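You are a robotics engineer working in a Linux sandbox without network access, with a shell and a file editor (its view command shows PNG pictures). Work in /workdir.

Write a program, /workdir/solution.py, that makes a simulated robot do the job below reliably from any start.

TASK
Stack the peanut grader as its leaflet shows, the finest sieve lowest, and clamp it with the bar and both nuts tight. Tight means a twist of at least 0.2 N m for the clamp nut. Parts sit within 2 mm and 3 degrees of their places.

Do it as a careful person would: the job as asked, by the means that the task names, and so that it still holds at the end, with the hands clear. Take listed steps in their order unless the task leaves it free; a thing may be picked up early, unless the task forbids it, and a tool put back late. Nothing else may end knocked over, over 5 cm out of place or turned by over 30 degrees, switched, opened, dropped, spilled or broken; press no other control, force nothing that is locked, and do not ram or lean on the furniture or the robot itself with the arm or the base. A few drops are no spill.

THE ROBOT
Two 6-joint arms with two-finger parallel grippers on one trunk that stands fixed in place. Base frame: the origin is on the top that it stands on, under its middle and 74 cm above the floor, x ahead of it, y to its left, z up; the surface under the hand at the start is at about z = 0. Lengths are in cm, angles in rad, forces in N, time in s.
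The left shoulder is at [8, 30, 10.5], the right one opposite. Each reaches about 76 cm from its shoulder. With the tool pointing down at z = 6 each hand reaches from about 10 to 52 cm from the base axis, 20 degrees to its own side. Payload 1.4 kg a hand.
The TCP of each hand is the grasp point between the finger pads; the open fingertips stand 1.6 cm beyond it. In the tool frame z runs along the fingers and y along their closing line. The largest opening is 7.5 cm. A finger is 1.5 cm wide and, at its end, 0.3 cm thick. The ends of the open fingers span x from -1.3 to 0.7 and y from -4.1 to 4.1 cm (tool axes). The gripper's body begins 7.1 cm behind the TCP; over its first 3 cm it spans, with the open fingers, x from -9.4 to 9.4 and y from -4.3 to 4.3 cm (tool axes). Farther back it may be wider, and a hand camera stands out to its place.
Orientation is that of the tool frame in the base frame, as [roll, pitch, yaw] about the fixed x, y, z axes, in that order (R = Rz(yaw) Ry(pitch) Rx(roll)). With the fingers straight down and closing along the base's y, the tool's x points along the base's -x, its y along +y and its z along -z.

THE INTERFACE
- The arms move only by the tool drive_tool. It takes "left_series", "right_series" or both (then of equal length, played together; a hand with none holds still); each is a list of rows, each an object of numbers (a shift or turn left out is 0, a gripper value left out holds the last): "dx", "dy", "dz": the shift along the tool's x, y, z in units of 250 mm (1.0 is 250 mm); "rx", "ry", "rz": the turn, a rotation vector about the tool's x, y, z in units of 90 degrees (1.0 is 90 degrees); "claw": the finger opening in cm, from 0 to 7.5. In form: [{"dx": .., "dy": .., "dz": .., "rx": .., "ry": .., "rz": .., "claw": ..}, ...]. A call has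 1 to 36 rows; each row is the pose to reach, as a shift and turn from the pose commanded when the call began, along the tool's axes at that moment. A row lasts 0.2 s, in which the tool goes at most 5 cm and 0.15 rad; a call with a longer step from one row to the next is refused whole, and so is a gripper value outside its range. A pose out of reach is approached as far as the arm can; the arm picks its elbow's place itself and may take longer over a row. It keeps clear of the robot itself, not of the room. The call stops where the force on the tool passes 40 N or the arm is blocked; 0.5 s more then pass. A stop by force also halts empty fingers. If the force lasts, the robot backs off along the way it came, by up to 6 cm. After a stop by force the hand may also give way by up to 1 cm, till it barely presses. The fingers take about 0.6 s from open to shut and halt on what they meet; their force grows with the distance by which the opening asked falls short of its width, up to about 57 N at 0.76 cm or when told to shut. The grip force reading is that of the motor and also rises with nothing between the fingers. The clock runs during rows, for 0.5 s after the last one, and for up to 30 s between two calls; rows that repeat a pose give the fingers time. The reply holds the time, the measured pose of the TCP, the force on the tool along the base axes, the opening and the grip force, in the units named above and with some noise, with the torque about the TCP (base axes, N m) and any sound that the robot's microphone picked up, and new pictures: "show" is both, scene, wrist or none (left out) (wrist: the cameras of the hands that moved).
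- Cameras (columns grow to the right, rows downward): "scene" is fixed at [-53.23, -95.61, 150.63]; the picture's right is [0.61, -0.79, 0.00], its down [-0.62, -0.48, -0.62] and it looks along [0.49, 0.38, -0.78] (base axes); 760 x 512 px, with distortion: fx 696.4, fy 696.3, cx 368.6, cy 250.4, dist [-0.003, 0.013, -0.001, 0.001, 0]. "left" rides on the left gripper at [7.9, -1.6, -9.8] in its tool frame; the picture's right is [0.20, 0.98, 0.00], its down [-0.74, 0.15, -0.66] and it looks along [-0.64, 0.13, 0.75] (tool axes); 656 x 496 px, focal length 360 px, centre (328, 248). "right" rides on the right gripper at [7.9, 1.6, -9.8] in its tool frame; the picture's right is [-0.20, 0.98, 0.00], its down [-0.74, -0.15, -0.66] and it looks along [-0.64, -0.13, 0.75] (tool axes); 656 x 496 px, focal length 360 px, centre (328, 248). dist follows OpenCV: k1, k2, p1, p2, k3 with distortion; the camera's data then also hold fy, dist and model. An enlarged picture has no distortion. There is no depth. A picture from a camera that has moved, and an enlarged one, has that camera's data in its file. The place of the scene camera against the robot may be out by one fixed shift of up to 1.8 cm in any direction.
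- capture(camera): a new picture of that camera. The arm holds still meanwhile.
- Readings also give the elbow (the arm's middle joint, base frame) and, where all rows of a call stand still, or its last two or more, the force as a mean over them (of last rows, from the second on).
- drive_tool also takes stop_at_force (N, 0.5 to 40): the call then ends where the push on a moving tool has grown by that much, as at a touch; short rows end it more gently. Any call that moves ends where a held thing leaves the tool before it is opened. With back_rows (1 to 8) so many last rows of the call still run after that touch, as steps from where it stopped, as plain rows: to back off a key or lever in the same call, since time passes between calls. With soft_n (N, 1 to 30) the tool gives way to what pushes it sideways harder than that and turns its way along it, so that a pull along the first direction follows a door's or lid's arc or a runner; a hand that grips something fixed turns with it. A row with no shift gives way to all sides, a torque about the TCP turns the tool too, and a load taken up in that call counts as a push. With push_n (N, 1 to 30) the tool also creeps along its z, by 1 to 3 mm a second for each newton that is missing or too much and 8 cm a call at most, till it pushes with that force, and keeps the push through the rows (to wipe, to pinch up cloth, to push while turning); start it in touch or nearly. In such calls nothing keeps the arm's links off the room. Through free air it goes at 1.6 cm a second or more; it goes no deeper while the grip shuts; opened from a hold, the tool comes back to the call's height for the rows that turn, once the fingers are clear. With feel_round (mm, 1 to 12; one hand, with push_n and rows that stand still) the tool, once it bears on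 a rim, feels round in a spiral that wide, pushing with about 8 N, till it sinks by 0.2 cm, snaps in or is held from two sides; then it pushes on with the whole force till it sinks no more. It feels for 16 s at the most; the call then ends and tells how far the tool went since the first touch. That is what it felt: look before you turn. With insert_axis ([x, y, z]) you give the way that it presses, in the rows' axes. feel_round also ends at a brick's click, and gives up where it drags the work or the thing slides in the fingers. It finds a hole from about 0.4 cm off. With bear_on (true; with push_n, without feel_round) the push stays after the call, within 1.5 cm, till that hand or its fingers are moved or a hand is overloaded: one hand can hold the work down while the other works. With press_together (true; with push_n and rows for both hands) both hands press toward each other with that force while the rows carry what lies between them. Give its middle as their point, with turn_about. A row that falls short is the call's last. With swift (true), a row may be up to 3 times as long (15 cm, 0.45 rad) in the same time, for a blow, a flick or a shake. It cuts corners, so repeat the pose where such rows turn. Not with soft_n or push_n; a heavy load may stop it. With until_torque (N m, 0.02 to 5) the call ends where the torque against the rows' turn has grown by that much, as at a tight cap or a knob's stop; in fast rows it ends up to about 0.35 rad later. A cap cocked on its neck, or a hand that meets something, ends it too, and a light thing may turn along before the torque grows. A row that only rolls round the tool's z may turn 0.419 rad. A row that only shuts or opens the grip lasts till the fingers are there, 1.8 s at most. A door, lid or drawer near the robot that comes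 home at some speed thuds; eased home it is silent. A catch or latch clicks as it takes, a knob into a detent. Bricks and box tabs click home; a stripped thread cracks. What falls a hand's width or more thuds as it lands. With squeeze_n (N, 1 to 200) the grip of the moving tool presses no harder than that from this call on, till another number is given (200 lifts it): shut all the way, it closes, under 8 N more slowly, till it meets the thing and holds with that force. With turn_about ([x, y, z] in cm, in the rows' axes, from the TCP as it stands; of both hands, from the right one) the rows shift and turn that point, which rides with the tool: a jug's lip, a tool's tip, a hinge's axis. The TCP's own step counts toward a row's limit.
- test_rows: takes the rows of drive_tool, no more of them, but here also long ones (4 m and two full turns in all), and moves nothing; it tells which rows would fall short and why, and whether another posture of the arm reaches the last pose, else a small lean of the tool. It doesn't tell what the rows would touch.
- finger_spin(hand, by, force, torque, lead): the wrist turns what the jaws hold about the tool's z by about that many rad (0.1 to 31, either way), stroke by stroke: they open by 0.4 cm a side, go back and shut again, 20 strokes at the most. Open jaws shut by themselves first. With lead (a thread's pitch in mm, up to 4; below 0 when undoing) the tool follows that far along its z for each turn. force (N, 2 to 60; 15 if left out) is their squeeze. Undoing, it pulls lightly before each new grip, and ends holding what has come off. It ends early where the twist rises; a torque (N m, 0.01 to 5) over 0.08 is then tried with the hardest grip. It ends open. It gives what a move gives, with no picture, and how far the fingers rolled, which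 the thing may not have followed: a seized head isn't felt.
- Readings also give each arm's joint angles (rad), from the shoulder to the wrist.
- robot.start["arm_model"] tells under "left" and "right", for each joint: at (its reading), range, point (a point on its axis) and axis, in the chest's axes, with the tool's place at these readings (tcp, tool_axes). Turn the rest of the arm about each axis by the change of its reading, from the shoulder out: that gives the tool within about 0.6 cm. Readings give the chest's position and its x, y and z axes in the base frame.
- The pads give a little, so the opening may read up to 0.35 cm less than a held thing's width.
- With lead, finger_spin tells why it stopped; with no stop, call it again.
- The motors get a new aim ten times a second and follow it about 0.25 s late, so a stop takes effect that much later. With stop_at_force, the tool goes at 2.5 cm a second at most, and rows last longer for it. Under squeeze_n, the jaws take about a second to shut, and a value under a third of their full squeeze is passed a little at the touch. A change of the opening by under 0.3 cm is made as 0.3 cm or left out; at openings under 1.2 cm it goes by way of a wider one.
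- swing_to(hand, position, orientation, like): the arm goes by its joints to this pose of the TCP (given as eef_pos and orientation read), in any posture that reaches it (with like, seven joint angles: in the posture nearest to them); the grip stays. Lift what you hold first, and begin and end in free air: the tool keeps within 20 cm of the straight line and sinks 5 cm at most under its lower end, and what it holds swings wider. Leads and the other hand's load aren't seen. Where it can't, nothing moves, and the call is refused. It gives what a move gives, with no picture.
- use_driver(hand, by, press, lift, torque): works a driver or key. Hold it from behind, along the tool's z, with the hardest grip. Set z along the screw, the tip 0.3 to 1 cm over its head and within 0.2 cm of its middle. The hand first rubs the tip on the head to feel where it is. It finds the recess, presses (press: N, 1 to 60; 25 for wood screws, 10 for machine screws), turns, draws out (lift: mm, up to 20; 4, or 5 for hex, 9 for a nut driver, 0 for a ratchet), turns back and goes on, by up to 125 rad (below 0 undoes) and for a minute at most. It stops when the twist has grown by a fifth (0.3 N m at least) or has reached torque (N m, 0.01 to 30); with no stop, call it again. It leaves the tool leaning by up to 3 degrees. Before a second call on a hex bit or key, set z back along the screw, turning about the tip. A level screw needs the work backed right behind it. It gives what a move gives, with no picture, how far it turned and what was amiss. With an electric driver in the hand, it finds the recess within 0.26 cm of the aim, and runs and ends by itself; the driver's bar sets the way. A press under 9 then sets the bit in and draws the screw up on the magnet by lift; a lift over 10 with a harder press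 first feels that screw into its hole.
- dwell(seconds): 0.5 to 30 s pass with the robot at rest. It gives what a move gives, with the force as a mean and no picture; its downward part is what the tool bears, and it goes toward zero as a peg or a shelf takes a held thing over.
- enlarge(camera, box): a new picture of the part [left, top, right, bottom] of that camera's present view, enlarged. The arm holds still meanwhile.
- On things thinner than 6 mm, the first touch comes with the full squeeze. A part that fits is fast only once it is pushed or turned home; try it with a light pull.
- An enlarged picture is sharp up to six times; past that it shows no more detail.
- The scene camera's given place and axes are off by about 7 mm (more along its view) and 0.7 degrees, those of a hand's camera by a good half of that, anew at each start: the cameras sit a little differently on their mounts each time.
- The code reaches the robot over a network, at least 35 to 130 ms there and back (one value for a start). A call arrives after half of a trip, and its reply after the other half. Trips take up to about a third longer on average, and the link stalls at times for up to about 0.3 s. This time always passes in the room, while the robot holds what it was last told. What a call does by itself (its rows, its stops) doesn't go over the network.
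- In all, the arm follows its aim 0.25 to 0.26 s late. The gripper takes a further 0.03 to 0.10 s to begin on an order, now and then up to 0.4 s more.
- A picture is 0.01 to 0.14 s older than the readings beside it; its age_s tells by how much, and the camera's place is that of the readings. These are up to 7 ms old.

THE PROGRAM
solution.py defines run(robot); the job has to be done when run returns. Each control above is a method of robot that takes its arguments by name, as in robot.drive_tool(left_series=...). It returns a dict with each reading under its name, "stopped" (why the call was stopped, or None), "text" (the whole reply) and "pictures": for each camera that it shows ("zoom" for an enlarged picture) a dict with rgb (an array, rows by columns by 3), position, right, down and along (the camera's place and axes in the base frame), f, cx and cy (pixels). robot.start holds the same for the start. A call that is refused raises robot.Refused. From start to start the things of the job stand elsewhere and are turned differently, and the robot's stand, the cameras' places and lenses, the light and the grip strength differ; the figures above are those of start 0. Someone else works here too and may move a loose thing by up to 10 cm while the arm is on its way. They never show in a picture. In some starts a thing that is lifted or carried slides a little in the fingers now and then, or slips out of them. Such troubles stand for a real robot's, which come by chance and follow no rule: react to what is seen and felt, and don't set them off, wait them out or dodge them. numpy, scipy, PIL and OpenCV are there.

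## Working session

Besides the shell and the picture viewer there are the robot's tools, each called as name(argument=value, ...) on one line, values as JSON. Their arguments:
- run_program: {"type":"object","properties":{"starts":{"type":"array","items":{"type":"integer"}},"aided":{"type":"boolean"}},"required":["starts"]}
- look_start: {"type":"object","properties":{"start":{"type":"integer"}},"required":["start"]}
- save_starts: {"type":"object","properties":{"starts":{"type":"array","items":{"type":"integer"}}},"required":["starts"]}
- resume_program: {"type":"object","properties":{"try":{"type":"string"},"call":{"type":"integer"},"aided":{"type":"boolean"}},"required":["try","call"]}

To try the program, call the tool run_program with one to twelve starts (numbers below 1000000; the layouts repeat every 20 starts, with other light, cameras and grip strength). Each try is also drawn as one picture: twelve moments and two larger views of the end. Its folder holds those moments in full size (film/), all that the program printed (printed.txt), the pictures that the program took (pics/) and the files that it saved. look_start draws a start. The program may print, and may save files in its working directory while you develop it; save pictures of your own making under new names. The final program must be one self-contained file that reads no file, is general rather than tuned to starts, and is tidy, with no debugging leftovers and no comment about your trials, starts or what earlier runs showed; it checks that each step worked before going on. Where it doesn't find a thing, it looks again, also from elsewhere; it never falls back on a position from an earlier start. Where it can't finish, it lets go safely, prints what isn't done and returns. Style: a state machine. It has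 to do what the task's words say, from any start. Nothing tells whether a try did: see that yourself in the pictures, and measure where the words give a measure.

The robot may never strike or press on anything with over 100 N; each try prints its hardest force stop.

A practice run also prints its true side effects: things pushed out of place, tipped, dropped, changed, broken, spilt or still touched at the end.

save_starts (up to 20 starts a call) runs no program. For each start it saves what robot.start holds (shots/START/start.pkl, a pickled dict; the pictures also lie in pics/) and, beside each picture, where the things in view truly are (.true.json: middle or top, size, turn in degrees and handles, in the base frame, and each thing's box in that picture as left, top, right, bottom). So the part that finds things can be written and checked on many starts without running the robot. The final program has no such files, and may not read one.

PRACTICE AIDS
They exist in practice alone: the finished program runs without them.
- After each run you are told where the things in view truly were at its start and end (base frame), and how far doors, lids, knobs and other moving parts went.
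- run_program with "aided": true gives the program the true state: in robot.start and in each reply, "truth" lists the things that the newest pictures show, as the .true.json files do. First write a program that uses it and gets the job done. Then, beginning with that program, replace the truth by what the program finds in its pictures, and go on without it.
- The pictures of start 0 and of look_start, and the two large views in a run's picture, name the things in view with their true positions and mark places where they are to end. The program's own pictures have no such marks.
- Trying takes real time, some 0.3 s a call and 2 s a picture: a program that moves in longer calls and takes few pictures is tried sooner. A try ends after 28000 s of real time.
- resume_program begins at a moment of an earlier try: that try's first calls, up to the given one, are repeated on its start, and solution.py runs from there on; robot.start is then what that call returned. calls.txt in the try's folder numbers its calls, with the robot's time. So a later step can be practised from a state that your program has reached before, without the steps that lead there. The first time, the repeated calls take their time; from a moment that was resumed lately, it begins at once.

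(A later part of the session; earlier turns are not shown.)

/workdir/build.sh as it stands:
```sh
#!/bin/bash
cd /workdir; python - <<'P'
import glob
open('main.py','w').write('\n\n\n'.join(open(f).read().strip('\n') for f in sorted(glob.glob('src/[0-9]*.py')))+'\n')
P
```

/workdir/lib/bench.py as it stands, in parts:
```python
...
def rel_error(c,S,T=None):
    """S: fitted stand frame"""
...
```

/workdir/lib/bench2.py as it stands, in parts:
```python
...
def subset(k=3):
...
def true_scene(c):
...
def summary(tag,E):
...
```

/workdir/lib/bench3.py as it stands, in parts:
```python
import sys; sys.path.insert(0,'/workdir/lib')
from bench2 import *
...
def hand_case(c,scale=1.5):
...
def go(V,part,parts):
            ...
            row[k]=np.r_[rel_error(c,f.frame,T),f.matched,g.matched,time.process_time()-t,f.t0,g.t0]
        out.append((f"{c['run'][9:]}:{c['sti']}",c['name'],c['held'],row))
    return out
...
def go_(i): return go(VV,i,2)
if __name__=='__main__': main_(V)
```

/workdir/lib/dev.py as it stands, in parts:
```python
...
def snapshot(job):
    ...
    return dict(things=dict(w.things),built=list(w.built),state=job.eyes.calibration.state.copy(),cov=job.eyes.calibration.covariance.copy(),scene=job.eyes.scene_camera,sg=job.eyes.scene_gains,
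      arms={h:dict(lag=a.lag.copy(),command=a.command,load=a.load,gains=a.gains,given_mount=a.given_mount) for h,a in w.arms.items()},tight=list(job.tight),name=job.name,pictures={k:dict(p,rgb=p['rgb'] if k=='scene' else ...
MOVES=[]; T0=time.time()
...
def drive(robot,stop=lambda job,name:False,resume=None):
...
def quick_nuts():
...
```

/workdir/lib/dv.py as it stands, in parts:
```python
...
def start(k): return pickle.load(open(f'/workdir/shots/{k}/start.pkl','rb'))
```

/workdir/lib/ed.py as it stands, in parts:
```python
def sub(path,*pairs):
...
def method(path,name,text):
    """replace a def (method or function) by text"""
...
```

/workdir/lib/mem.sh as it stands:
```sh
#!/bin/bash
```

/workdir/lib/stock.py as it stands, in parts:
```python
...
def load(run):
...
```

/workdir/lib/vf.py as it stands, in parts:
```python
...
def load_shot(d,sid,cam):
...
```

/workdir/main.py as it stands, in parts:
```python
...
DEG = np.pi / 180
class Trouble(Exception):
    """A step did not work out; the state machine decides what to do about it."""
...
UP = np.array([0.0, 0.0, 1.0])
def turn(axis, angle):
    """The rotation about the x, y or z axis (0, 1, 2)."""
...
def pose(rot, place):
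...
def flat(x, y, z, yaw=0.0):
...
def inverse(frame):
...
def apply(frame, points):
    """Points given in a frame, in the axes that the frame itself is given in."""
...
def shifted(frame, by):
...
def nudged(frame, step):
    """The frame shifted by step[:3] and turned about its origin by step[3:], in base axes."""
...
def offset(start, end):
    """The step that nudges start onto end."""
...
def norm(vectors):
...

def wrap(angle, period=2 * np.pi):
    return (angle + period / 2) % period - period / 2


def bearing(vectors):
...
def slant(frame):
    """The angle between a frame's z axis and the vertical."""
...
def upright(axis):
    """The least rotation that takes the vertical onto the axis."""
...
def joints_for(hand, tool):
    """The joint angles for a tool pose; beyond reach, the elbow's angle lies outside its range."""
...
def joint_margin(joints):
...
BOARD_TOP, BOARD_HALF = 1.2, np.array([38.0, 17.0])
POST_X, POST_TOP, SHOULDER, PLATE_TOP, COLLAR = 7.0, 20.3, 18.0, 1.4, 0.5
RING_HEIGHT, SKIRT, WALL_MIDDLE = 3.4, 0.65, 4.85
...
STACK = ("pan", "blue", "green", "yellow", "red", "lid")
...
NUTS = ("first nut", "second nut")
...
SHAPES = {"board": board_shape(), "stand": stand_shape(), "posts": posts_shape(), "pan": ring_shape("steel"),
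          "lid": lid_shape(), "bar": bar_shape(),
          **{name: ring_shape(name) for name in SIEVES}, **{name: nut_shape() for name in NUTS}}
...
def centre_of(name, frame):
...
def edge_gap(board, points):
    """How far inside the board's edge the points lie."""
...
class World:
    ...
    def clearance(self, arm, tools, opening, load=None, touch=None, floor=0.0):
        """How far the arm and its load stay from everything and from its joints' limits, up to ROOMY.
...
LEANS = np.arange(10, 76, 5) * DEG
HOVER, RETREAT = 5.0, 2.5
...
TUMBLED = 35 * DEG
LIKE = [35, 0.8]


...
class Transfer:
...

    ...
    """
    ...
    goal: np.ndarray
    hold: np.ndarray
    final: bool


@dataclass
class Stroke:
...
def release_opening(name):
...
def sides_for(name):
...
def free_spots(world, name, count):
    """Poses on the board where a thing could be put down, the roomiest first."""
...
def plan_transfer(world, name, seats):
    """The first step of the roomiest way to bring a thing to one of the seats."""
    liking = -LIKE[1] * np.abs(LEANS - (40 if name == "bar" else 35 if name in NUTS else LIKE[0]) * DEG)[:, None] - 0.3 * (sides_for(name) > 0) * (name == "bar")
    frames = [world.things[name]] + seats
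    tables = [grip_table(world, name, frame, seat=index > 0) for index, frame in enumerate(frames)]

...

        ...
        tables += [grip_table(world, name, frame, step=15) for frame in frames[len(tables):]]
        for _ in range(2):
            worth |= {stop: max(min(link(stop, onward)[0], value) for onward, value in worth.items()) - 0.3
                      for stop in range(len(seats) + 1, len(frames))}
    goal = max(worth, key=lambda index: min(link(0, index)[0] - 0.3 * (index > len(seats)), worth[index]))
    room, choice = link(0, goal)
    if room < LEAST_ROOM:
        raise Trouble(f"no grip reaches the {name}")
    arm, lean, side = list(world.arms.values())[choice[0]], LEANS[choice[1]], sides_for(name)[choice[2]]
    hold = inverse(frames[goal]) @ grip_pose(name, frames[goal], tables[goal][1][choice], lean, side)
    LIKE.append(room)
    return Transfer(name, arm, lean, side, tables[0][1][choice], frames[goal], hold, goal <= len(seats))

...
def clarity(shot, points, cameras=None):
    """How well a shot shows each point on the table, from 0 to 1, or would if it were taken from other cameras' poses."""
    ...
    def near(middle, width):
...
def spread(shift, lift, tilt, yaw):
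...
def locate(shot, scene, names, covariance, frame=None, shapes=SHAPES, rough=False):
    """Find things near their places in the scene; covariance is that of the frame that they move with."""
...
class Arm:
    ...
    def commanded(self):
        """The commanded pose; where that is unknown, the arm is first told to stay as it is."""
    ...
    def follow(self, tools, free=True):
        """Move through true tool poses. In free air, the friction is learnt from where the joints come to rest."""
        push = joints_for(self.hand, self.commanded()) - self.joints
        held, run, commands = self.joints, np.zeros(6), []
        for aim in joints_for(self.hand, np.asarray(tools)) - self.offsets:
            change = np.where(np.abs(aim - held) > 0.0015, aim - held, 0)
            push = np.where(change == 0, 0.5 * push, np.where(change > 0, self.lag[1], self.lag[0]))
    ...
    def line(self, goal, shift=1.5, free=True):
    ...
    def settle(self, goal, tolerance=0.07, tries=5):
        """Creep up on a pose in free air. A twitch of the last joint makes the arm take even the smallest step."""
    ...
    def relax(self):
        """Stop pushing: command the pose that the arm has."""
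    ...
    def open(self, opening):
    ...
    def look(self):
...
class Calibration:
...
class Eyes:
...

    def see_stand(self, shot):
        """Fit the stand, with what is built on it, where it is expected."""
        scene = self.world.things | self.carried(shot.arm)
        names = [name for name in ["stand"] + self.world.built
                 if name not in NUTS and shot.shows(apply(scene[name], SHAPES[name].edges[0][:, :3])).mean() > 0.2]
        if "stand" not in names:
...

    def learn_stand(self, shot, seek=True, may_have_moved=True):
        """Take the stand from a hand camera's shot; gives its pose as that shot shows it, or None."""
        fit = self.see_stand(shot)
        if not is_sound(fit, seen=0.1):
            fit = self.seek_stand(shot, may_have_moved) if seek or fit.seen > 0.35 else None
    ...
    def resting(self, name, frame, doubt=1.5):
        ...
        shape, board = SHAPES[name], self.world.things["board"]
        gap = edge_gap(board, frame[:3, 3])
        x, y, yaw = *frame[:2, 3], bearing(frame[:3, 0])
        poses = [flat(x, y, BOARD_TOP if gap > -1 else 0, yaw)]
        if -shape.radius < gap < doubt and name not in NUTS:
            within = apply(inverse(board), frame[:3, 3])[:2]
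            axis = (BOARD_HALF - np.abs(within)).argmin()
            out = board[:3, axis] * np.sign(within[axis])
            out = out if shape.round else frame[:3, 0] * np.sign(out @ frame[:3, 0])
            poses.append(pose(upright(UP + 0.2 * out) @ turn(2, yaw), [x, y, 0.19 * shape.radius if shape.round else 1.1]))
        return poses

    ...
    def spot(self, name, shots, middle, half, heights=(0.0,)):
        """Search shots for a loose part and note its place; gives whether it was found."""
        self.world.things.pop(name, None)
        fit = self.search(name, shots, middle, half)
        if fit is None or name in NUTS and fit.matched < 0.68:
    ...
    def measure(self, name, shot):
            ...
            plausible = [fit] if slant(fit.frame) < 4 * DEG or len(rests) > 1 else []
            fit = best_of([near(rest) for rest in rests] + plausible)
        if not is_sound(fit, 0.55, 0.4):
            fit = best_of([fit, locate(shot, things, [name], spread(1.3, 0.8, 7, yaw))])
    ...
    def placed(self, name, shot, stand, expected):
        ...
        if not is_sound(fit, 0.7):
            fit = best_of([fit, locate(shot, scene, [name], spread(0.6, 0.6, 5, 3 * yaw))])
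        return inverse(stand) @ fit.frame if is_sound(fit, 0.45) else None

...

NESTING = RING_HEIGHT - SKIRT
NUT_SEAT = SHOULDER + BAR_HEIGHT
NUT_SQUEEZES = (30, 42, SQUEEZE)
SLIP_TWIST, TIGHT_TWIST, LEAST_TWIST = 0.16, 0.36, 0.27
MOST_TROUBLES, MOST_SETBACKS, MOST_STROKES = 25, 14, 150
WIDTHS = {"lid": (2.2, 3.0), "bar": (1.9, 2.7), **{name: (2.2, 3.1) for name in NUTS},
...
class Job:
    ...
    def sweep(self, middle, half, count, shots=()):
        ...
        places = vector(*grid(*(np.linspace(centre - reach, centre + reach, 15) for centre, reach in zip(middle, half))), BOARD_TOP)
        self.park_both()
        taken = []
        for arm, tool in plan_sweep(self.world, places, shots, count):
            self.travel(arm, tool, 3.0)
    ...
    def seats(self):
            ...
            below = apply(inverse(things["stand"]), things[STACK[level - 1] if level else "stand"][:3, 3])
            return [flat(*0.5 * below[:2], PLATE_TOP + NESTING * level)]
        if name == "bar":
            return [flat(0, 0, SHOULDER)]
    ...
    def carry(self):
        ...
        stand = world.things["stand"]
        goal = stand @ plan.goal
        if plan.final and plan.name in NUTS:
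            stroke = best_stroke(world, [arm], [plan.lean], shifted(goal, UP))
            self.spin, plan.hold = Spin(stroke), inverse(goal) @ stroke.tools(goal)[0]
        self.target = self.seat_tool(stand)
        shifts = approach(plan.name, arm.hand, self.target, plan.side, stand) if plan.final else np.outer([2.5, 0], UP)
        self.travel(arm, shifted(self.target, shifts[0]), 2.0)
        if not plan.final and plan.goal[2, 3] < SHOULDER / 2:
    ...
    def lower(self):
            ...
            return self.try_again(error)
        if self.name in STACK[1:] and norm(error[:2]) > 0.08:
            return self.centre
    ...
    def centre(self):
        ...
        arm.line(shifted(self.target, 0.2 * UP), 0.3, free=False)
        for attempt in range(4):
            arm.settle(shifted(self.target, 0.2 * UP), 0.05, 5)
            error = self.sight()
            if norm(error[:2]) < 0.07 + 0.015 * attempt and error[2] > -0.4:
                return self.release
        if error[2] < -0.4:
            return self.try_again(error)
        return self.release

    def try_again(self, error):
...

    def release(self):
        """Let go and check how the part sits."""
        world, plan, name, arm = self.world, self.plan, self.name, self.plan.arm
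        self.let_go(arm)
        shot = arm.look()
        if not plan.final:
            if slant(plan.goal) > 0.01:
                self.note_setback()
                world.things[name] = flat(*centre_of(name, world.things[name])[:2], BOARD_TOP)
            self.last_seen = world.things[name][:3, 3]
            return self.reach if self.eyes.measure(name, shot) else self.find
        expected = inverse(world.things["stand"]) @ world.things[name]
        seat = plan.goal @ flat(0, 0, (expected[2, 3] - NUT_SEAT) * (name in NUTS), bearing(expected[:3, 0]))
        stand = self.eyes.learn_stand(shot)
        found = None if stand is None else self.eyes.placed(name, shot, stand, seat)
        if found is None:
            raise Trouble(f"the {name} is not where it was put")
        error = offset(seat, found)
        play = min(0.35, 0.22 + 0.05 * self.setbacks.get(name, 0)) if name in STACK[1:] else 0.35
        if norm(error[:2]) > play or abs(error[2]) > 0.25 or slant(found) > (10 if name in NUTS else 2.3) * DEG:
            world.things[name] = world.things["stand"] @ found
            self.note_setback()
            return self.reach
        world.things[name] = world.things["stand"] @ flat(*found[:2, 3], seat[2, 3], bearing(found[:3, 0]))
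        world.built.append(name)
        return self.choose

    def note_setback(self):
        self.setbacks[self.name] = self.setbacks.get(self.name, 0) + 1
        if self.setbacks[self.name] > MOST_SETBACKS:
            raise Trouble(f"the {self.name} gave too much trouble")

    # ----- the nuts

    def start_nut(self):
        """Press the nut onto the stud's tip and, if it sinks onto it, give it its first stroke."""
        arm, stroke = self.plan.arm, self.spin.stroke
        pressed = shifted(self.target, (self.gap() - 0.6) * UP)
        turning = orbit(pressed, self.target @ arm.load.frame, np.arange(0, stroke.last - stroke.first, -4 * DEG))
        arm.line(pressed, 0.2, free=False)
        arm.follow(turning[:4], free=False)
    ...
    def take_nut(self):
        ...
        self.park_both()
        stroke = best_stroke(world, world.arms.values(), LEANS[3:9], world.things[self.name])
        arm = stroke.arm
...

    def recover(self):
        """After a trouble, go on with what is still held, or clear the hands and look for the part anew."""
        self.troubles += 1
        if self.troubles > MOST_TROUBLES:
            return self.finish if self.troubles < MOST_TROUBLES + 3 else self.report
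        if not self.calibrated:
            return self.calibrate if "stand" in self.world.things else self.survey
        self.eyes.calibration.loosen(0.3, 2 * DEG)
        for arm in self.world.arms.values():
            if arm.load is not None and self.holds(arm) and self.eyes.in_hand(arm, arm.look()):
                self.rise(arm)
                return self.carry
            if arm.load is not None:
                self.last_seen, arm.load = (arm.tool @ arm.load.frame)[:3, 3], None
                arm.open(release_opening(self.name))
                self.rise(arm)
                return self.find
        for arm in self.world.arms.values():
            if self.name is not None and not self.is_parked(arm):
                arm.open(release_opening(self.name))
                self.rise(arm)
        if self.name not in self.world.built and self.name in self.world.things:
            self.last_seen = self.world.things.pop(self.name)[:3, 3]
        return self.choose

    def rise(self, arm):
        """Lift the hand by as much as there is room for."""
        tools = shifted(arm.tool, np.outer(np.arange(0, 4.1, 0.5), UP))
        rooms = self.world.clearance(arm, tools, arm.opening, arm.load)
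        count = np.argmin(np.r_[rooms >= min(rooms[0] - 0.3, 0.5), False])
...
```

```bash
cd /workdir; cat > lib/bench5.py <<'EOF'
import sys; sys.path.insert(0,'/workdir/lib')
from bench3 import *
def at(fit,p):
    r=p-fit.frame[:3,3]; J=np.hstack([np.eye(3),-np.cross(np.eye(3),r).T*1]); 
    J=np.hstack([np.eye(3),np.array([np.cross(e,r) for e in np.eye(3)]).T]); return J@fit.covariance@J.T
def one(c):
    sid,cam,scene,names,cov,frame,shapes,fit=c['st']; sh=load_shot(c['d'],sid,cam); sc=true_scene(c); row={}
    cam2,s2,n2,cov2,fr=hand_case(c); sh.camera=cam2; g=m.locate(sh,s2,n2,cov2,fr); fr=s2[n2[0]] if fr is None else fr
    T=cam@inverse(cam2)@g.frame@inverse(fr)@s2[n2[0]]; sh.camera=cam
    noisy={k:(shifted(v,np.r_[RANDOM.normal(size=2)*.04,0]) if k in STACK else v) for k,v in sc.items()}
    f=m.locate(sh,noisy,names,cov); R=f.frame[:3,:3]; e=rel_error(c,f.frame,T)
    ray=T[:3,3]-cam[:3,3]
    return dict(id=f"{c['run'][9:]}:{c['sti']}",name=c['name'],e=e,S=R.T@at(f,T[:3,3])@R,H=R.T@at(g,T[:3,3])@R,ray=R.T@ray/norm(ray),m=f.matched,g=g.matched,z=apply(inverse(c['stand']),c['true'][:3,3])[2])
if __name__=='__main__':
    import multiprocessing as mp
    C=[c for c in subset(8) if c['held'] and c['name'] in STACK]; C=[c for c in C if norm(apply(inverse(c['stand']),c['true'][:3,3])[:2])<1]
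    with mp.Pool(2) as p: out=p.map(one,C,4)
    pickle.dump(out,open('/tmp/b5.pkl','wb'))
EOF
export OMP_NUM_THREADS=1 OPENBLAS_NUM_THREADS=1; cd lib; python bench5.py; python - <<'EOF'
import sys; sys.path.insert(0,'/workdir/lib')
from bench3 import *
out=pickle.load(open('/tmp/b5.pkl','rb'))
for grp in (('pan',),SIEVES,('lid',)):
    O=[o for o in out if o['name'] in grp]; print(grp)
    summary('raw',[np.r_[o['e'],o['m']] for o in O])
    print(' sd S',np.mean([np.sqrt(np.diag(o['S'])) for o in O],0),'H',np.mean([np.sqrt(np.diag(o['H'])) for o in O],0))
    h=np.array([o['ray'][:2]/norm(o['ray'][:2]) for o in O]); E=np.array([o['e'] for o in O]); al=(E[:,:2]*h).sum(1); la=E[:,0]*h[:,1]-E[:,1]*h[:,0]
    print(' along',al.mean().round(3),al.std().round(3),'lateral',la.mean().round(3),la.std().round(3),'corr z',np.corrcoef(al,E[:,2])[0,1].round(2),'ray z',np.mean([o['ray'][2] for o in O]).round(2))
    for fl in (0.03,0.06):
        summary(f'cond {fl}',[np.r_[o['e']-(o['S']+o['H'])[2]/((o['S']+o['H'])[2,2]+fl**2)*o['e'][2],o['m']] for o in O])
EOF
```

```text
('pan',)
raw            n 33 med 0.180 rms 0.329 p90 0.35 max 1.06 >.25: 8 z -0.05±0.08 m 0.79 m<.5 0
 sd S [0.03 0.02 0.03] H [0.03 0.03 0.01]
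 along 0.149 0.277 lateral 0.04 0.09 corr z -0.55 ray z -0.37
cond 0.03      n 33 med 0.135 rms 0.300 p90 0.32 max 1.00 >.25: 6 z -0.03±0.04 m 0.79 m<.5 0
cond 0.06      n 33 med 0.165 rms 0.316 p90 0.33 max 1.04 >.25: 7 z -0.04±0.06 m 0.79 m<.5 0
('blue', 'green', 'yellow', 'red')
raw            n 140 med 0.101 rms 0.127 p90 0.18 max 0.47 >.25: 5 z -0.03±0.08 m 0.81 m<.5 0
 sd S [0.02 0.02 0.03] H [0.02 0.03 0.01]
 along -0.017 0.1 lateral 0.014 0.076 corr z -0.33 ray z -0.4
cond 0.03      n 140 med 0.097 rms 0.126 p90 0.17 max 0.43 >.25: 6 z -0.02±0.04 m 0.81 m<.5 0
cond 0.06      n 140 med 0.093 rms 0.124 p90 0.17 max 0.44 >.25: 6 z -0.03±0.06 m 0.81 m<.5 0
('lid',)
raw            n 27 med 0.063 rms 0.114 p90 0.16 max 0.39 >.25: 1 z -0.12±0.06 m 0.78 m<.5 0
 sd S [0.02 0.01 0.02] H [0.02 0.03 0.02]
 along -0.029 0.098 lateral 0.008 0.049 corr z -0.36 ray z -0.45
cond 0.03      n 27 med 0.083 rms 0.131 p90 0.19 max 0.42 >.25: 2 z -0.07±0.03 m 0.78 m<.5 0
cond 0.06      n 27 med 0.065 rms 0.118 p90 0.17 max 0.40 >.25: 1 z -0.10±0.05 m 0.78 m<.5 0
```

```bash
cd /workdir; python - <<'EOF'
import pickle,glob
s=pickle.load(open(sorted(glob.glob('runs/032_start4/s1[0-9][0-9].pkl'))[0],'rb'))
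for t in s['truth'][:20]: print(str(t)[:230])
EOF
sed -n 1,25p lib/feas.py; ls runs/032_start4 | grep -v "^s[0-9]" | head -30
```

```text
{'name': 'grader stand', 'centre': [37.0, 0.0, 11.4], 'size': [19.0, 12.5, 20.3], 'yaw': -90.0, 'tilt': 0, 'foot_top_z': [1.2, 21.5]}
{'name': 'catch pan', 'centre': [37.0, 0.0, 4.3], 'size': [10.0, 10.0, 3.4], 'yaw': 133.0, 'tilt': 0, 'foot_top_z': [2.6, 6.0]}
{'name': 'blue sieve', 'centre': [37.1, 0.1, 7.1], 'size': [10.0, 10.0, 3.4], 'yaw': 150.0, 'tilt': 0, 'foot_top_z': [5.4, 8.8]}
{'name': 'green sieve', 'centre': [37.1, 0.1, 9.8], 'size': [10.0, 10.0, 3.4], 'yaw': -102.0, 'tilt': 0, 'foot_top_z': [8.1, 11.5]}
{'name': 'yellow sieve', 'centre': [37.1, 0.0, 12.6], 'size': [10.0, 10.0, 3.4], 'yaw': 155.0, 'tilt': 0, 'foot_top_z': [10.9, 14.3]}
{'name': 'red sieve', 'centre': [37.0, 0.1, 15.3], 'size': [10.0, 10.0, 3.4], 'yaw': 154.0, 'tilt': 0, 'foot_top_z': [13.6, 17.0]}
{'name': 'grader lid', 'centre': [26.7, -35.6, 2.6], 'size': [10.0, 10.0, 2.8], 'yaw': 82.0, 'tilt': 0, 'foot_top_z': [1.2, 4.0]}
{'name': 'clamp bar', 'centre': [19.7, -4.2, 1.8], 'size': [17.2, 2.4, 1.2], 'yaw': -43.0, 'tilt': 9, 'foot_top_z': [0.0, 3.5]}
{'name': 'clamp nut', 'centre': [21.9, 30.2, 1.9], 'size': [2.8, 2.8, 1.4], 'yaw': 135.0, 'tilt': 0, 'foot_top_z': [1.2, 2.6]}
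{'name': 'clamp nut', 'centre': [46.2, -16.4, 1.9], 'size': [2.8, 2.8, 1.4], 'yaw': 38.0, 'tilt': 0, 'foot_top_z': [1.2, 2.6]}
import sys,json,time; sys.path.insert(0,'/workdir')
from main import *
class A:
    def __init__(s,h): s.hand=h; s.offsets=np.zeros(6); s.tool=from_params(np.array([29,30*SIDE[h],20,0,.3,0]))
NAMES={'grader stand':'stand','catch pan':'pan','blue sieve':'blue','green sieve':'green','yellow sieve':'yellow','red sieve':'red','grader lid':'lid','clamp bar':'bar','peanut grader board':'board'}
def from_truth(TT):
    out={}; nuts=list(NUTS)
    for t in TT:
        n=NAMES.get(t['name']) or (nuts.pop(0) if t['name']=='clamp nut' else None)
        if n: out[n]=flat(*t['centre'][:2],t['centre'][2]-SHAPES[n].height/2,t['yaw']*DEG); out[n+'_tilt']=t['tilt']
    b=out.get('board')
    for n in [k for k in out if k.endswith('_tilt')]:
        t=out.pop(n)*DEG; n=n[:-5]
        if t>2*DEG and b is not None:
            p=apply(inverse(b),out[n][:3,3]); d=b[:3,0]*np.sign(p[0]) if abs(p[0])-38>abs(p[1])-17 else b[:3,1]*np.sign(p[1])
            if n=='bar': d=out[n][:3,0]*np.sign(d@out[n][:3,0])
            R=upright(UP*np.cos(t)+d*np.sin(t)); c=out[n][:3,3]+UP*SHAPES[n].height/2
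            out[n]=pose(R@out[n][:3,:3],c-R[:,2]*SHAPES[n].height/2)
    return out
def layout(k): return from_truth(json.load(open(f'/workdir/shots/{k}/pics/000_scene.true.json'))['things'])
if __name__=='__main__':
  for k in range(20):
    w=World(); w.things=layout(k); w.arms={h:A(h) for h in SIDE}; S=w.things['stand']; out=[]; t0=time.time()
    for i,n in enumerate(STACK+('bar',)+NUTS):
        if n not in w.things: continue
calls.txt
film
film.png
fits.pkl
log.txt
moves.pkl
pics
printed.txt
route541.pkl
snap133.pkl
snap169.pkl
snap254.pkl
snap298.pkl
snap337.pkl
snap392.pkl
snap434.pkl
snap456.pkl
snap502.pkl
snap543.pkl
snap553.pkl
snap563.pkl
snap574.pkl
snap585.pkl
snap59.pkl
snap86.pkl
solution.py
```

```bash
cd /workdir; PYTHONPATH=lib python - <<'EOF'
from ed import *
# ---- eyes
sub('70_eyes',
'''    def see_stand(self, shot):
        """Fit the stand, with what is built on it, where it is expected."""
        scene = self.world.things | self.carried(shot.arm)
        names = [name for name in ["stand"] + self.world.built
''','''    def see_stand(self, shot, bare):
        """Fit the stand, bare or with what is built on it, where it is expected."""
        scene = self.world.things | self.carried(shot.arm)
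        names = [name for name in ["stand"] + self.world.built * (not bare)
''',
'''    def learn_stand(self, shot, seek=True, may_have_moved=True):''','''    def learn_stand(self, shot, seek=True, may_have_moved=True, bare=False):''',
'''        fit = self.see_stand(shot)
''','''        fit = self.see_stand(shot, bare)
''',
'''        gap = edge_gap(board, frame[:3, 3])
        x, y, yaw = *frame[:2, 3], bearing(frame[:3, 0])
        poses = [flat(x, y, BOARD_TOP if gap > -1 else 0, yaw)]
        if -shape.radius < gap < doubt and name not in NUTS:
''','''        gap = edge_gap(board, frame[:3, 3])
        overlap = (edge_gap(board, apply(frame, shape.balls[:, :3])) + shape.balls[:, 3]).max()
        x, y, yaw = *frame[:2, 3], bearing(frame[:3, 0])
        poses = [flat(x, y, BOARD_TOP if gap > -1 else 0, yaw)]
        if overlap > -0.3 * doubt and gap < doubt and name not in NUTS:
''',
'''            poses.append(pose(upright(UP + 0.2 * out) @ turn(2, yaw), [x, y, 0.19 * shape.radius if shape.round else 1.1]))
''','''            poses.append(pose(upright(UP + out / shape.radius) @ turn(2, yaw), [x, y, 0.95]))
''',
'''            fit = best_of([near(rest) for rest in rests] + plausible)
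''','''            fit = best_of([near(rest) for rest in rests] + plausible)
''',
'''            fit = best_of([fit, locate(shot, scene, [name], spread(0.6, 0.6, 5, 3 * yaw))])
        return inverse''','''            fit = closest_of([fit, locate(shot, scene, [name], spread(0.6, 0.6, 5, 3 * yaw))])
        return inverse''')
# ---- arm
sub('60_arm',
'''        push = joints_for(self.hand, self.commanded()) - self.joints
        held, run, commands = self.joints, np.zeros(6), []
        for aim in joints_for(self.hand, np.asarray(tools)) - self.offsets:
''','''        aims = joints_for(self.hand, np.asarray(tools)) - self.offsets
        if joint_margin(aims).min() < min(0, joint_margin(self.joints)) - 0.03:
            raise Trouble(f"the {self.hand} hand does not reach that far")
        push = joints_for(self.hand, self.commanded()) - self.joints
        held, run, commands = self.joints, np.zeros(6), []
        for aim in aims:
''')
# ---- plans
sub('40_plans',
'''LIKE = [35, 0.8]
''','',
'''    liking = -LIKE[1] * np.abs(LEANS - (40 if name == "bar" else 35 if name in NUTS else LIKE[0]) * DEG)[:, None] - 0.3 * (sides_for(name) > 0) * (name == "bar")
''','''    best_lean = (40 if name == "bar" else 35 if name in NUTS else 20) * DEG
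    liking = -0.8 * np.abs(LEANS - best_lean)[:, None] - 0.3 * (sides_for(name) > 0) * (name == "bar")
''',
'''    LIKE.append(room)
''','',
'''    hold: np.ndarray
    final: bool
''','''    hold: np.ndarray
    final: bool
    troubles: int = 0
''')
# ---- job
sub('80_job',
'''NESTING = RING_HEIGHT - SKIRT
''','''NESTING, NEST_PLAY = RING_HEIGHT - SKIRT, 0.11
''',
'''MOST_TROUBLES, MOST_SETBACKS, MOST_STROKES = 25, 14, 150''','''MOST_TROUBLES, MOST_SETBACKS, MOST_STROKES = 30, 20, 280''',
'''        world.things.pop(name, None)
        areas = ''','''        self.park_both()
        world.things.pop(name, None)
        areas = ''',
'''            return [flat(*0.5 * below[:2], PLATE_TOP + NESTING * level)]
''','''            return [flat(*nearest_within(np.zeros(2), below[:2], 0.8 * NEST_PLAY), PLATE_TOP + NESTING * level)]
''',
'''        goal = stand @ plan.goal
        if plan.final and plan.name in NUTS:
''','''        goal = stand @ plan.goal
        way = goal[:3, 3] - (arm.tool @ arm.load.frame)[:3, 3]
        if plan.final and plan.name in STACK and norm(way[:2]) < 1.5 and way[2] > -5:
            plan.hold = inverse(goal) @ shifted(arm.tool, way)
            return self.align
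        if plan.final and plan.name in NUTS:
''',
'''        for attempt in range(4):
            arm.settle(shifted(self.target, 0.2 * UP), 0.05, 5)
            error = self.sight()
            if norm(error[:2]) < 0.07 + 0.015 * attempt and error[2] > -0.4:
                return self.release
        if error[2] < -0.4:
            return self.try_again(error)
        return self.release
''','''        for _ in range(2):
            arm.settle(shifted(self.target, 0.2 * UP), 0.05, 5)
            error = self.sight()
            if norm(error[:2]) < 0.09 and error[2] > -0.4:
                break
        return self.release if error[2] > -0.45 else self.try_again(error)
''',
'''        if self.name in STACK[1:] and norm(error[:2]) > 0.08:''','''        if self.name in STACK[1:] and norm(error[:2]) > 0.1:''',
'''LEANS[3:9], world''','''LEANS[3:], world''')
method('80_job','release','''
    def release(self):
        """Let go. A part that was only put down on its way is measured for the next grip."""
        world, plan, name = self.world, self.plan, self.name
        self.let_go(plan.arm)
        if plan.final:
            return self.inspect
        if slant(plan.goal) > 0.01:
            self.note_setback()
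            world.things[name] = flat(*centre_of(name, world.things[name])[:2], BOARD_TOP)
        self.last_seen = world.things[name][:3, 3]
        return self.reach if self.eyes.measure(name, plan.arm.look()) else self.find

    def nearest_seat(self, frame):
        """The part's seat nearest to a pose, in the stand's axes and as high as a nut may stand; and how far off it is."""
        lying = apply(inverse(self.world.things["stand"]), frame[:3, 3])
        x, _, z = min((seat[:3, 3] for seat in self.seats()), key=lambda place: norm(place - lying))
        seat = flat(x, 0, np.clip(lying[2], z, POST_TOP)) if self.name in NUTS else flat(0, 0, z)
        return seat, norm(seat[:3, 3] - lying)

    def look_down(self, arm, seat):
        """The part's pose near a seat, in the stand's axes, as a picture from above shows it; or None."""
        stand, shape = self.world.things["stand"], SHAPES[self.name]
        top = apply(stand @ seat, shape.height * UP)
        marks = np.vstack([apply(stand @ seat, shape.balls[:, :3]), apply(stand, np.vstack(SHAPES["stand"].edges)[::5, :3])])

        def merit(tools):
            cameras = tools @ arm.mount
            rays = cameras[:, :3, 3] - top
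            shown = clarity(arm.shot(self.robot.start["pictures"][arm.hand]), marks, cameras).mean(1)
            return 2 * shown + rays[:, 2] / norm(rays) - 0.02 * norm(rays) - 0.15 * norm(joints_for(arm.hand, tools) - arm.joints)

        shot = self.view(arm, top, *((15, 24) if self.name in NUTS else (20, 32)), merit)
        seen = None if shot is None else self.eyes.learn_stand(shot, bare=self.name not in NUTS)
        return None if seen is None else self.eyes.placed(self.name, shot, seen, seat)

    def inspect(self):
        """Look from above how the part sits, with both hands if in doubt; one that sits well counts as built."""
        world, name = self.world, self.name
        seat, _ = self.nearest_seat(world.things[name])
        play = min(0.35, 0.16 + 0.015 * self.setbacks.get(name, 0)) if name in STACK[1:] else 0.35
        errors = []
        for arm in sorted(world.arms.values(), key=self.is_parked):
            found = self.look_down(arm, seat)
            if found is None:
                continue
            errors.append(offset(seat, pose(upright(found[:3, 2]), found[:3, 3])))
            error = np.mean(errors, axis=0)
            if name in NUTS:
                sits = -0.3 < seat[2, 3] + error[2] - NUT_SEAT < POST_TOP - NUT_SEAT + 0.2 and norm(error[3:]) < 10 * DEG
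            else:
                sits = abs(error[2]) < 0.3 and norm(error[3:]) < 2.3 * DEG
            if sits and norm(error[:2]) < play:
                self.count_as_built(shifted(seat, error[:3] * [1, 1, name in NUTS]))
                return self.choose
        self.note_setback()
        if not errors:
            self.last_seen = world.things[name][:3, 3]
            return self.find
        world.things[name] = world.things["stand"] @ nudged(seat, error)
        return self.reach

    def count_as_built(self, frame):
        """Note a part's pose, given in the stand's axes; the rings under it can lie only so far off it."""
        things, name = self.world.things, self.name
        things[name] = things["stand"] @ frame
        for under in self.world.built[::-1] if name in STACK else ():
            place = nearest_within(things[under][:2, 3], things[name][:2, 3], NEST_PLAY + 0.03)
            things[under], name = flat(*place, things[under][2, 3]), under
        self.world.built.append(self.name)
''')
method('80_job','recover','''
    def recover(self):
        """After a trouble, go on with what is still held, or clear the hands and look for the part anew."""
        world, name = self.world, self.name
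        self.troubles += 1
        if self.troubles > MOST_TROUBLES:
            return self.finish if self.troubles < MOST_TROUBLES + 3 else self.report
        if not self.calibrated:
            return self.calibrate if "stand" in world.things else self.survey
        if name is None:
            return self.take_stock
        self.eyes.calibration.loosen(0.3, 2 * DEG)
        for arm in world.arms.values():
            if arm.load is not None and self.holds(arm):
                self.plan.troubles += 1
                self.rise(arm)
                if self.plan.troubles < 3 and self.eyes.in_hand(arm, arm.look()):
                    return self.carry
                self.put_down(arm)
            elif arm.load is not None or not self.is_parked(arm):
                self.open_hand(arm)
                self.rise(arm)
        if name in world.built or name not in world.things:
            return self.choose
        if self.nearest_seat(world.things[name])[1] < 4:
            return self.inspect
        self.last_seen = world.things[name][:3, 3]
        return self.find
''')
method('80_job','let_go','''
    def open_hand(self, arm):
        arm.open(release_opening(self.name))
        if arm.load is not None:
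            self.world.things[arm.load.name], arm.load = arm.tool @ arm.load.frame, None

    def let_go(self, arm):
        """Open the fingers and lift them off the part."""
        self.open_hand(arm)
        arm.line(shifted(arm.tool, RETREAT * UP), 1.0)
''')
method('80_job','finish','''
    def put_down(self, arm):
        """Set the load down on a free spot of the board."""
        spots, hold = np.array(free_spots(self.world, arm.load.name, 20)), inverse(arm.load.frame)
        tools = (spots[:, None] @ flat(0, 0, 0, np.arange(24) * np.pi / 12) @ hold).reshape(-1, 4, 4)
        rooms = self.world.clearance(arm, shifted(tools, 3.5 * UP), arm.opening, arm.load)
        tool = tools[np.argmax(np.minimum(rooms, 2.5) - 0.01 * norm(tools[:, :3, 3] - arm.tool[:3, 3]))]
        self.travel(arm, shifted(tool, 3.5 * UP), 2.0)
        arm.line(shifted(tool, -0.2 * UP), 0.6, free=False)
        arm.relax()
        self.let_go(arm)

    def finish(self):
        """Put down whatever is still held and take the hands clear."""
        for arm in self.world.arms.values():
            if arm.load is not None:
                self.put_down(arm)
        self.park_both()
        return self.report
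''')
sub('10_geometry','''def wrap(angle''','''def nearest_within(point, centre, radius):
    return centre + (point - centre) * min(1, radius / (norm(point - centre) + 1e-9))


def wrap(angle''')
EOF
./build.sh; grep -n "LIKE" lib/*.py; cat solution.py; cat lib/mem.sh; python -c "import main"
```

```text
lib/feas3.py:27:    if len(sys.argv)>3: m.LIKE[:2]=eval(sys.argv[3])
import sys; sys.path.insert(0,'/workdir/lib')
from dev import *
def run(robot): quick_nuts(); drive(robot,lambda job,name: job.troubles>5 or time.time()-T0>5400)
#!/bin/bash
```

```bash
cd /workdir; PYTHONPATH=lib python - <<'EOF'
from ed import *
sub('80_job','''            elif arm.load is not None or not self.is_parked(arm):
                self.open_hand(arm)
                self.rise(arm)
''','''            elif arm.load is not None or not self.is_parked(arm):
                lost = arm.load is not None
                self.open_hand(arm)
                if lost and self.nearest_seat(world.things[name])[1] > 4:
                    self.last_seen = world.things.pop(name)[:3, 3]
                self.rise(arm)
''')
sub('../lib/dev','''pictures={k:dict(p,rgb=p['rgb'] if k=='scene' else p['rgb'][::8,::8]) for k,p in job.robot.start['pictures'].items()})''','''pictures=job.robot.start['pictures'])''')
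EOF
./build.sh; python -m pyflakes main.py 2>&1 | head; cat > solution.py <<'EOF'
import sys; sys.path.insert(0,'/workdir/lib')
from dev import *
def run(robot): quick_nuts(); drive(robot,lambda job,name: job.troubles>5 or time.time()-T0>4000)
EOF
```

```text
python3.13: No module named pyflakes
```

run_program(starts=[0,1,2,3,5,7], aided=true)

```text
start 0: the program ran to its end; ended at 880 s after 479 calls; force stops 0; side effects: grader board is still touched; grader bar is still touched; picture: runs/033_start0/film.png
truly, at the start (base frame, cm): grader stand middle [35.7, -25.6, 11.4], turned -92.0 degrees; catch pan middle [26.8, -42.5, 2.9], turned -91.0 degrees; blue sieve middle [47.1, 1.8, 2.9], turned -96.0 degrees; green sieve middle [42.5, -58.5, 2.9], turned 142.0 degrees; yellow sieve middle [27.4, -8.5, 2.9], turned -91.0 degrees; red sieve middle [30.2, 4.9, 2.9], turned -91.0 degrees; grader lid middle [25.9, -58.3, 2.6], turned 142.0 degrees; clamp bar middle [23.1, -25.5, 1.8], turned -91.0 degrees; clamp nut middle [19.5, 1.8, 1.9], turned 116.0 degrees; clamp nut middle [35.3, -40.9, 1.9], turned -165.0 degrees; peanut grader board middle [35.6, -25.7, 0.6], turned -91.0 degrees; peanut grader leaflet middle [64.2, -30.0, 13.3], turned -90.0 degrees
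truly, at the end (base frame, cm): grader stand middle [35.7, -25.6, 11.4], turned -92.0 degrees; catch pan middle [35.7, -25.7, 4.3], turned -120.0 degrees; blue sieve middle [35.6, -25.6, 7.1], turned -98.0 degrees; green sieve middle [35.6, -25.6, 9.8], turned -107.0 degrees; red sieve middle [35.6, -25.6, 15.3], turned -96.0 degrees; grader lid middle [35.6, -25.6, 17.8], turned -158.0 degrees; clamp bar middle [43.0, -6.0, 8.0], turned -168.0 degrees; clamp nut middle [19.5, 1.8, 1.9], turned 116.0 degrees; clamp nut middle [35.3, -40.9, 1.9], turned -165.0 degrees; peanut grader board middle [35.6, -25.7, 0.6], turned -91.0 degrees; peanut grader leaflet middle [64.2, -30.0, 13.3], turned -90.0 degrees
[297] grasp: the bar is not in the hand
[300] recover: the left hand is held back
[303] recover: the left hand is held back
[412] thread: the bar is not in the hand
[456] align: the bar is not in the hand
[476] thread: the bar is not in the hand
[478] recover: the left hand is held back
END pan [0.1 0.  1.4] blu [ 0.  -0.1  4.2] gre [ 0.  -0.1  6.9] yel [ 0.  -0.1  9.7] red [ 0.  -0.1 12.4] lid [ 0.  -0.1 15.2] bar [-19.84   6.61   6.2 ] fir [-26.82 -17.15  -0.  ] sec [15.3   0.13 -0.  ]
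built 6 tight 0 setbacks {} calls 479 t 880.2 cpu 75

start 1: the program ran to its end; ended at 1237 s after 605 calls; force stops 0; side effects: none; picture: runs/033_start1/film.png
truly, at the start (base frame, cm): grader stand middle [35.4, -6.5, 11.4], turned 179.0 degrees; catch pan middle [23.5, -22.0, 2.9], turned -90.0 degrees; blue sieve middle [39.3, 22.7, 2.9], turned 20.0 degrees; green sieve middle [44.6, -38.3, 2.9], turned -175.0 degrees; yellow sieve middle [19.4, 12.9, 2.9], turned -96.0 degrees; red sieve middle [20.4, 26.8, 2.9], turned 58.0 degrees; grader lid middle [22.3, -37.4, 2.6], turned -174.0 degrees; clamp bar middle [11.4, -4.2, 0.6], turned -93.0 degrees; clamp nut middle [29.5, 16.0, 1.9], turned 23.0 degrees; clamp nut middle [42.6, -17.7, 1.9], turned 136.0 degrees; peanut grader board middle [32.0, -5.0, 0.6], turned -90.0 degrees; peanut grader leaflet middle [59.2, -5.0, 13.3], turned -90.0 degrees
truly, at the end (base frame, cm): grader stand middle [35.4, -6.5, 11.4], turned 179.0 degrees; catch pan middle [35.5, -6.4, 4.3], turned -18.0 degrees; blue sieve middle [35.4, -6.4, 7.1], turned 19.0 degrees; green sieve middle [35.4, -6.5, 9.8], turned -140.0 degrees; yellow sieve middle [35.5, -6.5, 12.6], turned -137.0 degrees; red sieve middle [35.4, -6.5, 15.3], turned 79.0 degrees; grader lid middle [35.4, -6.4, 17.8], turned -68.0 degrees; clamp bar middle [35.4, -6.5, 19.8], turned 179.0 degrees; clamp nut middle [28.4, -6.4, 21.8], turned 123.0 degrees; clamp nut middle [35.8, -23.0, 1.9], turned 124.0 degrees
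[554] reach: no grip reaches the second nut
[566] reach: no grip reaches the second nut
[573] reach: no grip reaches the tumbled second nut
[581] reach: no grip reaches the tumbled second nut
[591] reach: no grip reaches the second nut
[604] reach: no grip reaches the tumbled second nut
END pan [-0.1 -0.1  1.4] blu [ 0.  -0.1  4.2] gre [0.  0.  6.9] yel [-0.1 -0.   9.7] red [ 0.   0.  12.4] lid [ 0.  -0.1 15.2] bar [ 0.  0. 18.] fir [ 7.    0.02 19.9 ] sec [-0.69 16.49 -0.  ]
built 8 tight 1 setbacks {'pan': 1, 'first nut': 4, 'second nut': 6} calls 605 t 1236.2 cpu 110

start 2: the program ran to its end; ended at 1612 s after 1017 calls; force stops 0; side effects: grader bar is still touched; picture: runs/033_start2/film.png
truly, at the start (base frame, cm): grader stand middle [37.0, -15.0, 11.4], turned -90.0 degrees; catch pan middle [24.0, -36.1, 2.9], turned 9.0 degrees; blue sieve middle [45.4, 10.3, 2.9], turned -132.0 degrees; green sieve middle [47.4, -40.6, 2.9], turned -175.0 degrees; yellow sieve middle [19.3, 0.8, 2.8], turned 90.0 degrees; red sieve middle [26.4, 13.9, 2.9], turned -169.0 degrees; grader lid middle [26.4, -50.0, 2.6], turned 66.0 degrees; clamp bar middle [24.6, -17.0, 1.8], turned 113.0 degrees; clamp nut middle [36.9, 22.8, 1.9], turned 166.0 degrees; clamp nut middle [37.7, -32.3, 1.9], turned 45.0 degrees; peanut grader board middle [37.0, -15.0, 0.6], turned -90.0 degrees; peanut grader leaflet middle [64.2, -15.0, 13.3], turned -90.0 degrees
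truly, at the end (base frame, cm): grader stand middle [36.6, -15.0, 11.4], turned -92.0 degrees; catch pan middle [36.5, -15.0, 4.3], turned 144.0 degrees; blue sieve middle [36.5, -15.0, 7.1], turned -141.0 degrees; green sieve middle [36.5, -15.0, 9.8], turned -57.0 degrees; grader lid middle [36.6, -15.0, 17.8], turned 113.0 degrees; clamp bar middle [36.3, -14.9, 25.2], turned -12.0 degrees; clamp nut middle [36.9, 22.8, 1.9], turned 166.0 degrees; clamp nut middle [37.7, -32.3, 1.9], turned 45.0 degrees; peanut grader board middle [37.0, -15.0, 0.6], turned -90.0 degrees; peanut grader leaflet middle [64.2, -15.0, 13.3], turned -90.0 degrees
[339] thread: the bar is not in the hand
[365] carry: the right hand was stopped (stopped in row 5 (right hand): the held thing left the tool; the commanded pose is now the measured one)
[796] align: the left hand is held back
[833] align: the left hand is held back
[964] thread: the left hand was stopped (stopped in row 3 (left hand): the arm was blocked; the commanded pose is now the measured one)
[1014] grasp: the bar is not in the hand
END pan [ 0.  -0.1  1.4] blu [ 0.  -0.1  4.2] gre [ 0.  -0.1  6.9] yel [0.  0.  9.7] red [-0.   0.1 12.4] lid [ 0.   0.  15.2] bar [-0.09 -0.3  23.4 ] fir [-37.79  -1.02  -0.  ] sec [17.25  1.7  -0.  ]
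built 6 tight 0 setbacks {'blue': 1, 'green': 1, 'bar': 7} calls 1017 t 1611.8 cpu 114

start 3: the program ran to its end; ended at 2037 s after 1272 calls; force stops 1, the hardest at 40 N; side effects: grader bar is still touched; picture: runs/033_start3/film.png
truly, at the start (base frame, cm): grader stand middle [40.1, -14.3, 11.4], turned -48.0 degrees; catch pan middle [20.4, -15.1, 2.9], turned -30.0 degrees; blue sieve middle [48.6, 15.0, 2.9], turned -99.0 degrees; green sieve middle [46.6, -49.0, 2.9], turned -52.0 degrees; yellow sieve middle [19.1, 1.1, 2.9], turned 163.0 degrees; red sieve middle [25.5, 16.5, 2.9], turned -166.0 degrees; grader lid middle [27.5, -38.9, 2.6], turned 94.0 degrees; clamp bar middle [15.6, -38.7, 0.6], turned -101.0 degrees; clamp nut middle [37.7, 15.6, 1.9], turned -121.0 degrees; clamp nut middle [38.0, -33.7, 1.9], turned 49.0 degrees; peanut grader board middle [35.1, -18.0, 0.6], turned -88.0 degrees; peanut grader leaflet middle [64.2, -20.0, 13.3], turned -90.0 degrees
truly, at the end (base frame, cm): grader stand middle [40.8, -14.0, 11.4], turned -44.0 degrees; catch pan middle [40.8, -13.9, 4.3], turned 43.0 degrees; blue sieve middle [40.8, -13.9, 7.1], turned -54.0 degrees; green sieve middle [40.7, -13.8, 9.8], turned -38.0 degrees; yellow sieve middle [40.7, -13.8, 12.6], turned 85.0 degrees; red sieve middle [40.8, -13.8, 15.3], turned 99.0 degrees; grader lid middle [40.8, -13.9, 17.8], turned -178.0 degrees; clamp bar middle [26.0, -2.9, 8.8], turned -48.0 degrees; clamp nut middle [37.7, 15.6, 1.9], turned -121.0 degrees; clamp nut middle [38.0, -33.7, 1.9], turned 49.0 degrees; peanut grader board middle [35.1, -18.0, 0.6], turned -88.0 degrees; peanut grader leaflet middle [64.2, -20.0, 13.3],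 turned -90.0 degrees
[862] grasp: the bar is not in the hand
[1052] carry: the left hand was stopped (stopped in row 7 (left hand): the held thing left the tool; the commanded pose is now the measured one)
[1147] grasp: the bar is not in the hand
[1174] thread: the left hand is held back
[1207] thread: the left hand is held back
[1267] align: the bar is not in the hand
[1271] recover: the left hand was stopped (stopped in row 5 (left hand): the force on the tool passed its limit at 40 N (the readings are from after the stop); the commanded pose is now the measured one)
END pan [-0.07  0.07  1.4 ] blu [-0.07  0.07  4.2 ] gre [-0.21  0.07  6.9 ] yel [-0.21  0.07  9.7 ] red [-0.14  0.14 12.4 ] lid [-0.07  0.07 15.2 ] bar [-18.25  -2.3    8.19] fir [-22.79  19.14  -0.  ] sec [ 11.67 -16.12  -0.  ]
built 6 tight 0 setbacks {'pan': 16, 'yellow': 2, 'bar': 1} calls 1272 t 2036.9 cpu 161

start 5: the program ran to its end; ended at 1726 s after 1132 calls; force stops 0; side effects: grader bar is still touched; picture: runs/033_start5/film.png
truly, at the start (base frame, cm): grader stand middle [42.2, 2.8, 11.4], turned -81.0 degrees; catch pan middle [22.9, -20.3, 2.9], turned 19.0 degrees; blue sieve middle [40.7, 30.0, 2.9], turned 161.0 degrees; green sieve middle [46.6, -31.8, 2.9], turned 175.0 degrees; yellow sieve middle [21.3, 18.4, 2.9], turned 89.0 degrees; red sieve middle [24.9, 31.9, 2.9], turned -100.0 degrees; grader lid middle [30.5, -38.0, 2.6], turned 29.0 degrees; clamp bar middle [21.7, -5.9, 1.8], turned -137.0 degrees; clamp nut middle [46.3, 15.9, 1.9], turned -179.0 degrees; clamp nut middle [37.9, -21.9, 1.9], turned 152.0 degrees; peanut grader board middle [33.4, -1.7, 0.6], turned -86.0 degrees; peanut grader leaflet middle [64.2, 0.0, 13.3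], turned -90.0 degrees
truly, at the end (base frame, cm): grader stand middle [43.6, 3.6, 11.4], turned -91.0 degrees; catch pan middle [43.7, 3.5, 4.3], turned 50.0 degrees; blue sieve middle [43.8, 3.5, 7.1], turned 68.0 degrees; green sieve middle [43.8, 3.5, 9.8], turned -117.0 degrees; yellow sieve middle [43.9, 3.5, 12.6], turned -5.0 degrees; red sieve middle [44.0, 3.5, 15.3], turned 158.0 degrees; grader lid middle [44.1, 3.5, 17.8], turned 84.0 degrees; clamp bar middle [43.9, 3.5, 23.5], turned -87.0 degrees; clamp nut middle [37.9, -21.9, 1.9], turned 152.0 degrees; peanut grader leaflet middle [64.2, 0.0, 13.3], turned -90.0 degrees; peanut grader board middle [33.4, -1.7, 0.6], turned -87.0 degrees
[524] thread: the left hand is held back
[974] thread: the bar gave too much trouble
[999] thread: the bar gave too much trouble
[1021] grasp: the left hand is held back
[1127] thread: the bar gave too much trouble
[1129] carry: the left hand does not reach that far
END pan [0.1 0.1 1.4] blu [0.1 0.2 4.2] gre [0.1 0.2 6.9] yel [0.09 0.3  9.7 ] red [ 0.09  0.4  12.4 ] lid [ 0.09  0.5  15.2 ] bar [ 0.09  0.3  21.7 ] fir [-12.35   2.48  -0.  ] sec [25.6  -5.25 -0.  ]
built 6 tight 0 setbacks {'bar': 23} calls 1132 t 1725.6 cpu 119

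start 7: the program ran to its end; ended at 1228 s after 635 calls; force stops 0; side effects: grader bar is still touched; picture: runs/033_start7/film.png
truly, at the start (base frame, cm): grader stand middle [42.0, 1.1, 11.4], turned -91.0 degrees; catch pan middle [25.1, -18.6, 2.9], turned -180.0 degrees; blue sieve middle [43.7, 40.1, 2.9], turned -104.0 degrees; green sieve middle [37.4, -18.1, 2.9], turned -178.0 degrees; yellow sieve middle [20.0, 18.2, 2.9], turned 118.0 degrees; red sieve middle [21.3, 35.8, 2.9], turned -91.0 degrees; grader lid middle [26.7, -33.1, 2.5], turned -151.0 degrees; clamp bar middle [24.4, -0.3, 1.8], turned 46.0 degrees; clamp nut middle [34.6, 16.2, 1.9], turned 0.0 degrees; clamp nut middle [46.8, -17.8, 1.9], turned 178.0 degrees; peanut grader board middle [33.4, 5.3, 0.6], turned -92.0 degrees; peanut grader leaflet middle [63.9, 7.2, 13.3], turned -91.0 degrees
truly, at the end (base frame, cm): grader stand middle [42.0, 1.1, 11.4], turned -91.0 degrees; catch pan middle [41.9, 1.1, 4.3], turned -133.0 degrees; blue sieve middle [41.9, 1.2, 7.1], turned -179.0 degrees; green sieve middle [41.9, 1.2, 9.8], turned -138.0 degrees; yellow sieve middle [41.8, 1.2, 12.6], turned 96.0 degrees; red sieve middle [41.9, 1.2, 15.3], turned 168.0 degrees; grader lid middle [41.9, 1.2, 17.8], turned -89.0 degrees; clamp bar middle [43.6, 0.7, 25.3], turned -89.0 degrees; clamp nut middle [34.6, 16.2, 1.9], turned 0.0 degrees; clamp nut middle [46.9, -17.8, 1.9], turned 178.0 degrees; peanut grader leaflet middle [63.9, 7.2, 13.3], turned -91.0 degrees; peanut grader board middle [33.4, 5.3, 0.6], turned -92.0 degrees
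[388] align: the stand is out of sight
[393] align: the stand is out of sight
[412] align: the stand is out of sight
[485] carry: the bar is not in the hand
[516] align: the bar is not in the hand
[632] thread: the right hand is held back
END pan [ 0.  -0.1  1.4] blu [-0.1 -0.1  4.2] gre [-0.1 -0.1  6.9] yel [-0.1 -0.2  9.7] red [-0.1 -0.1 12.4] lid [-0.1 -0.1 15.2] bar [ 0.3  1.6 23.5] fir [-14.97  -7.66  -0.  ] sec [18.81  5.23 -0.  ]
built 6 tight 0 setbacks {'yellow': 1, 'lid': 2} calls 635 t 1227.2 cpu 103
```

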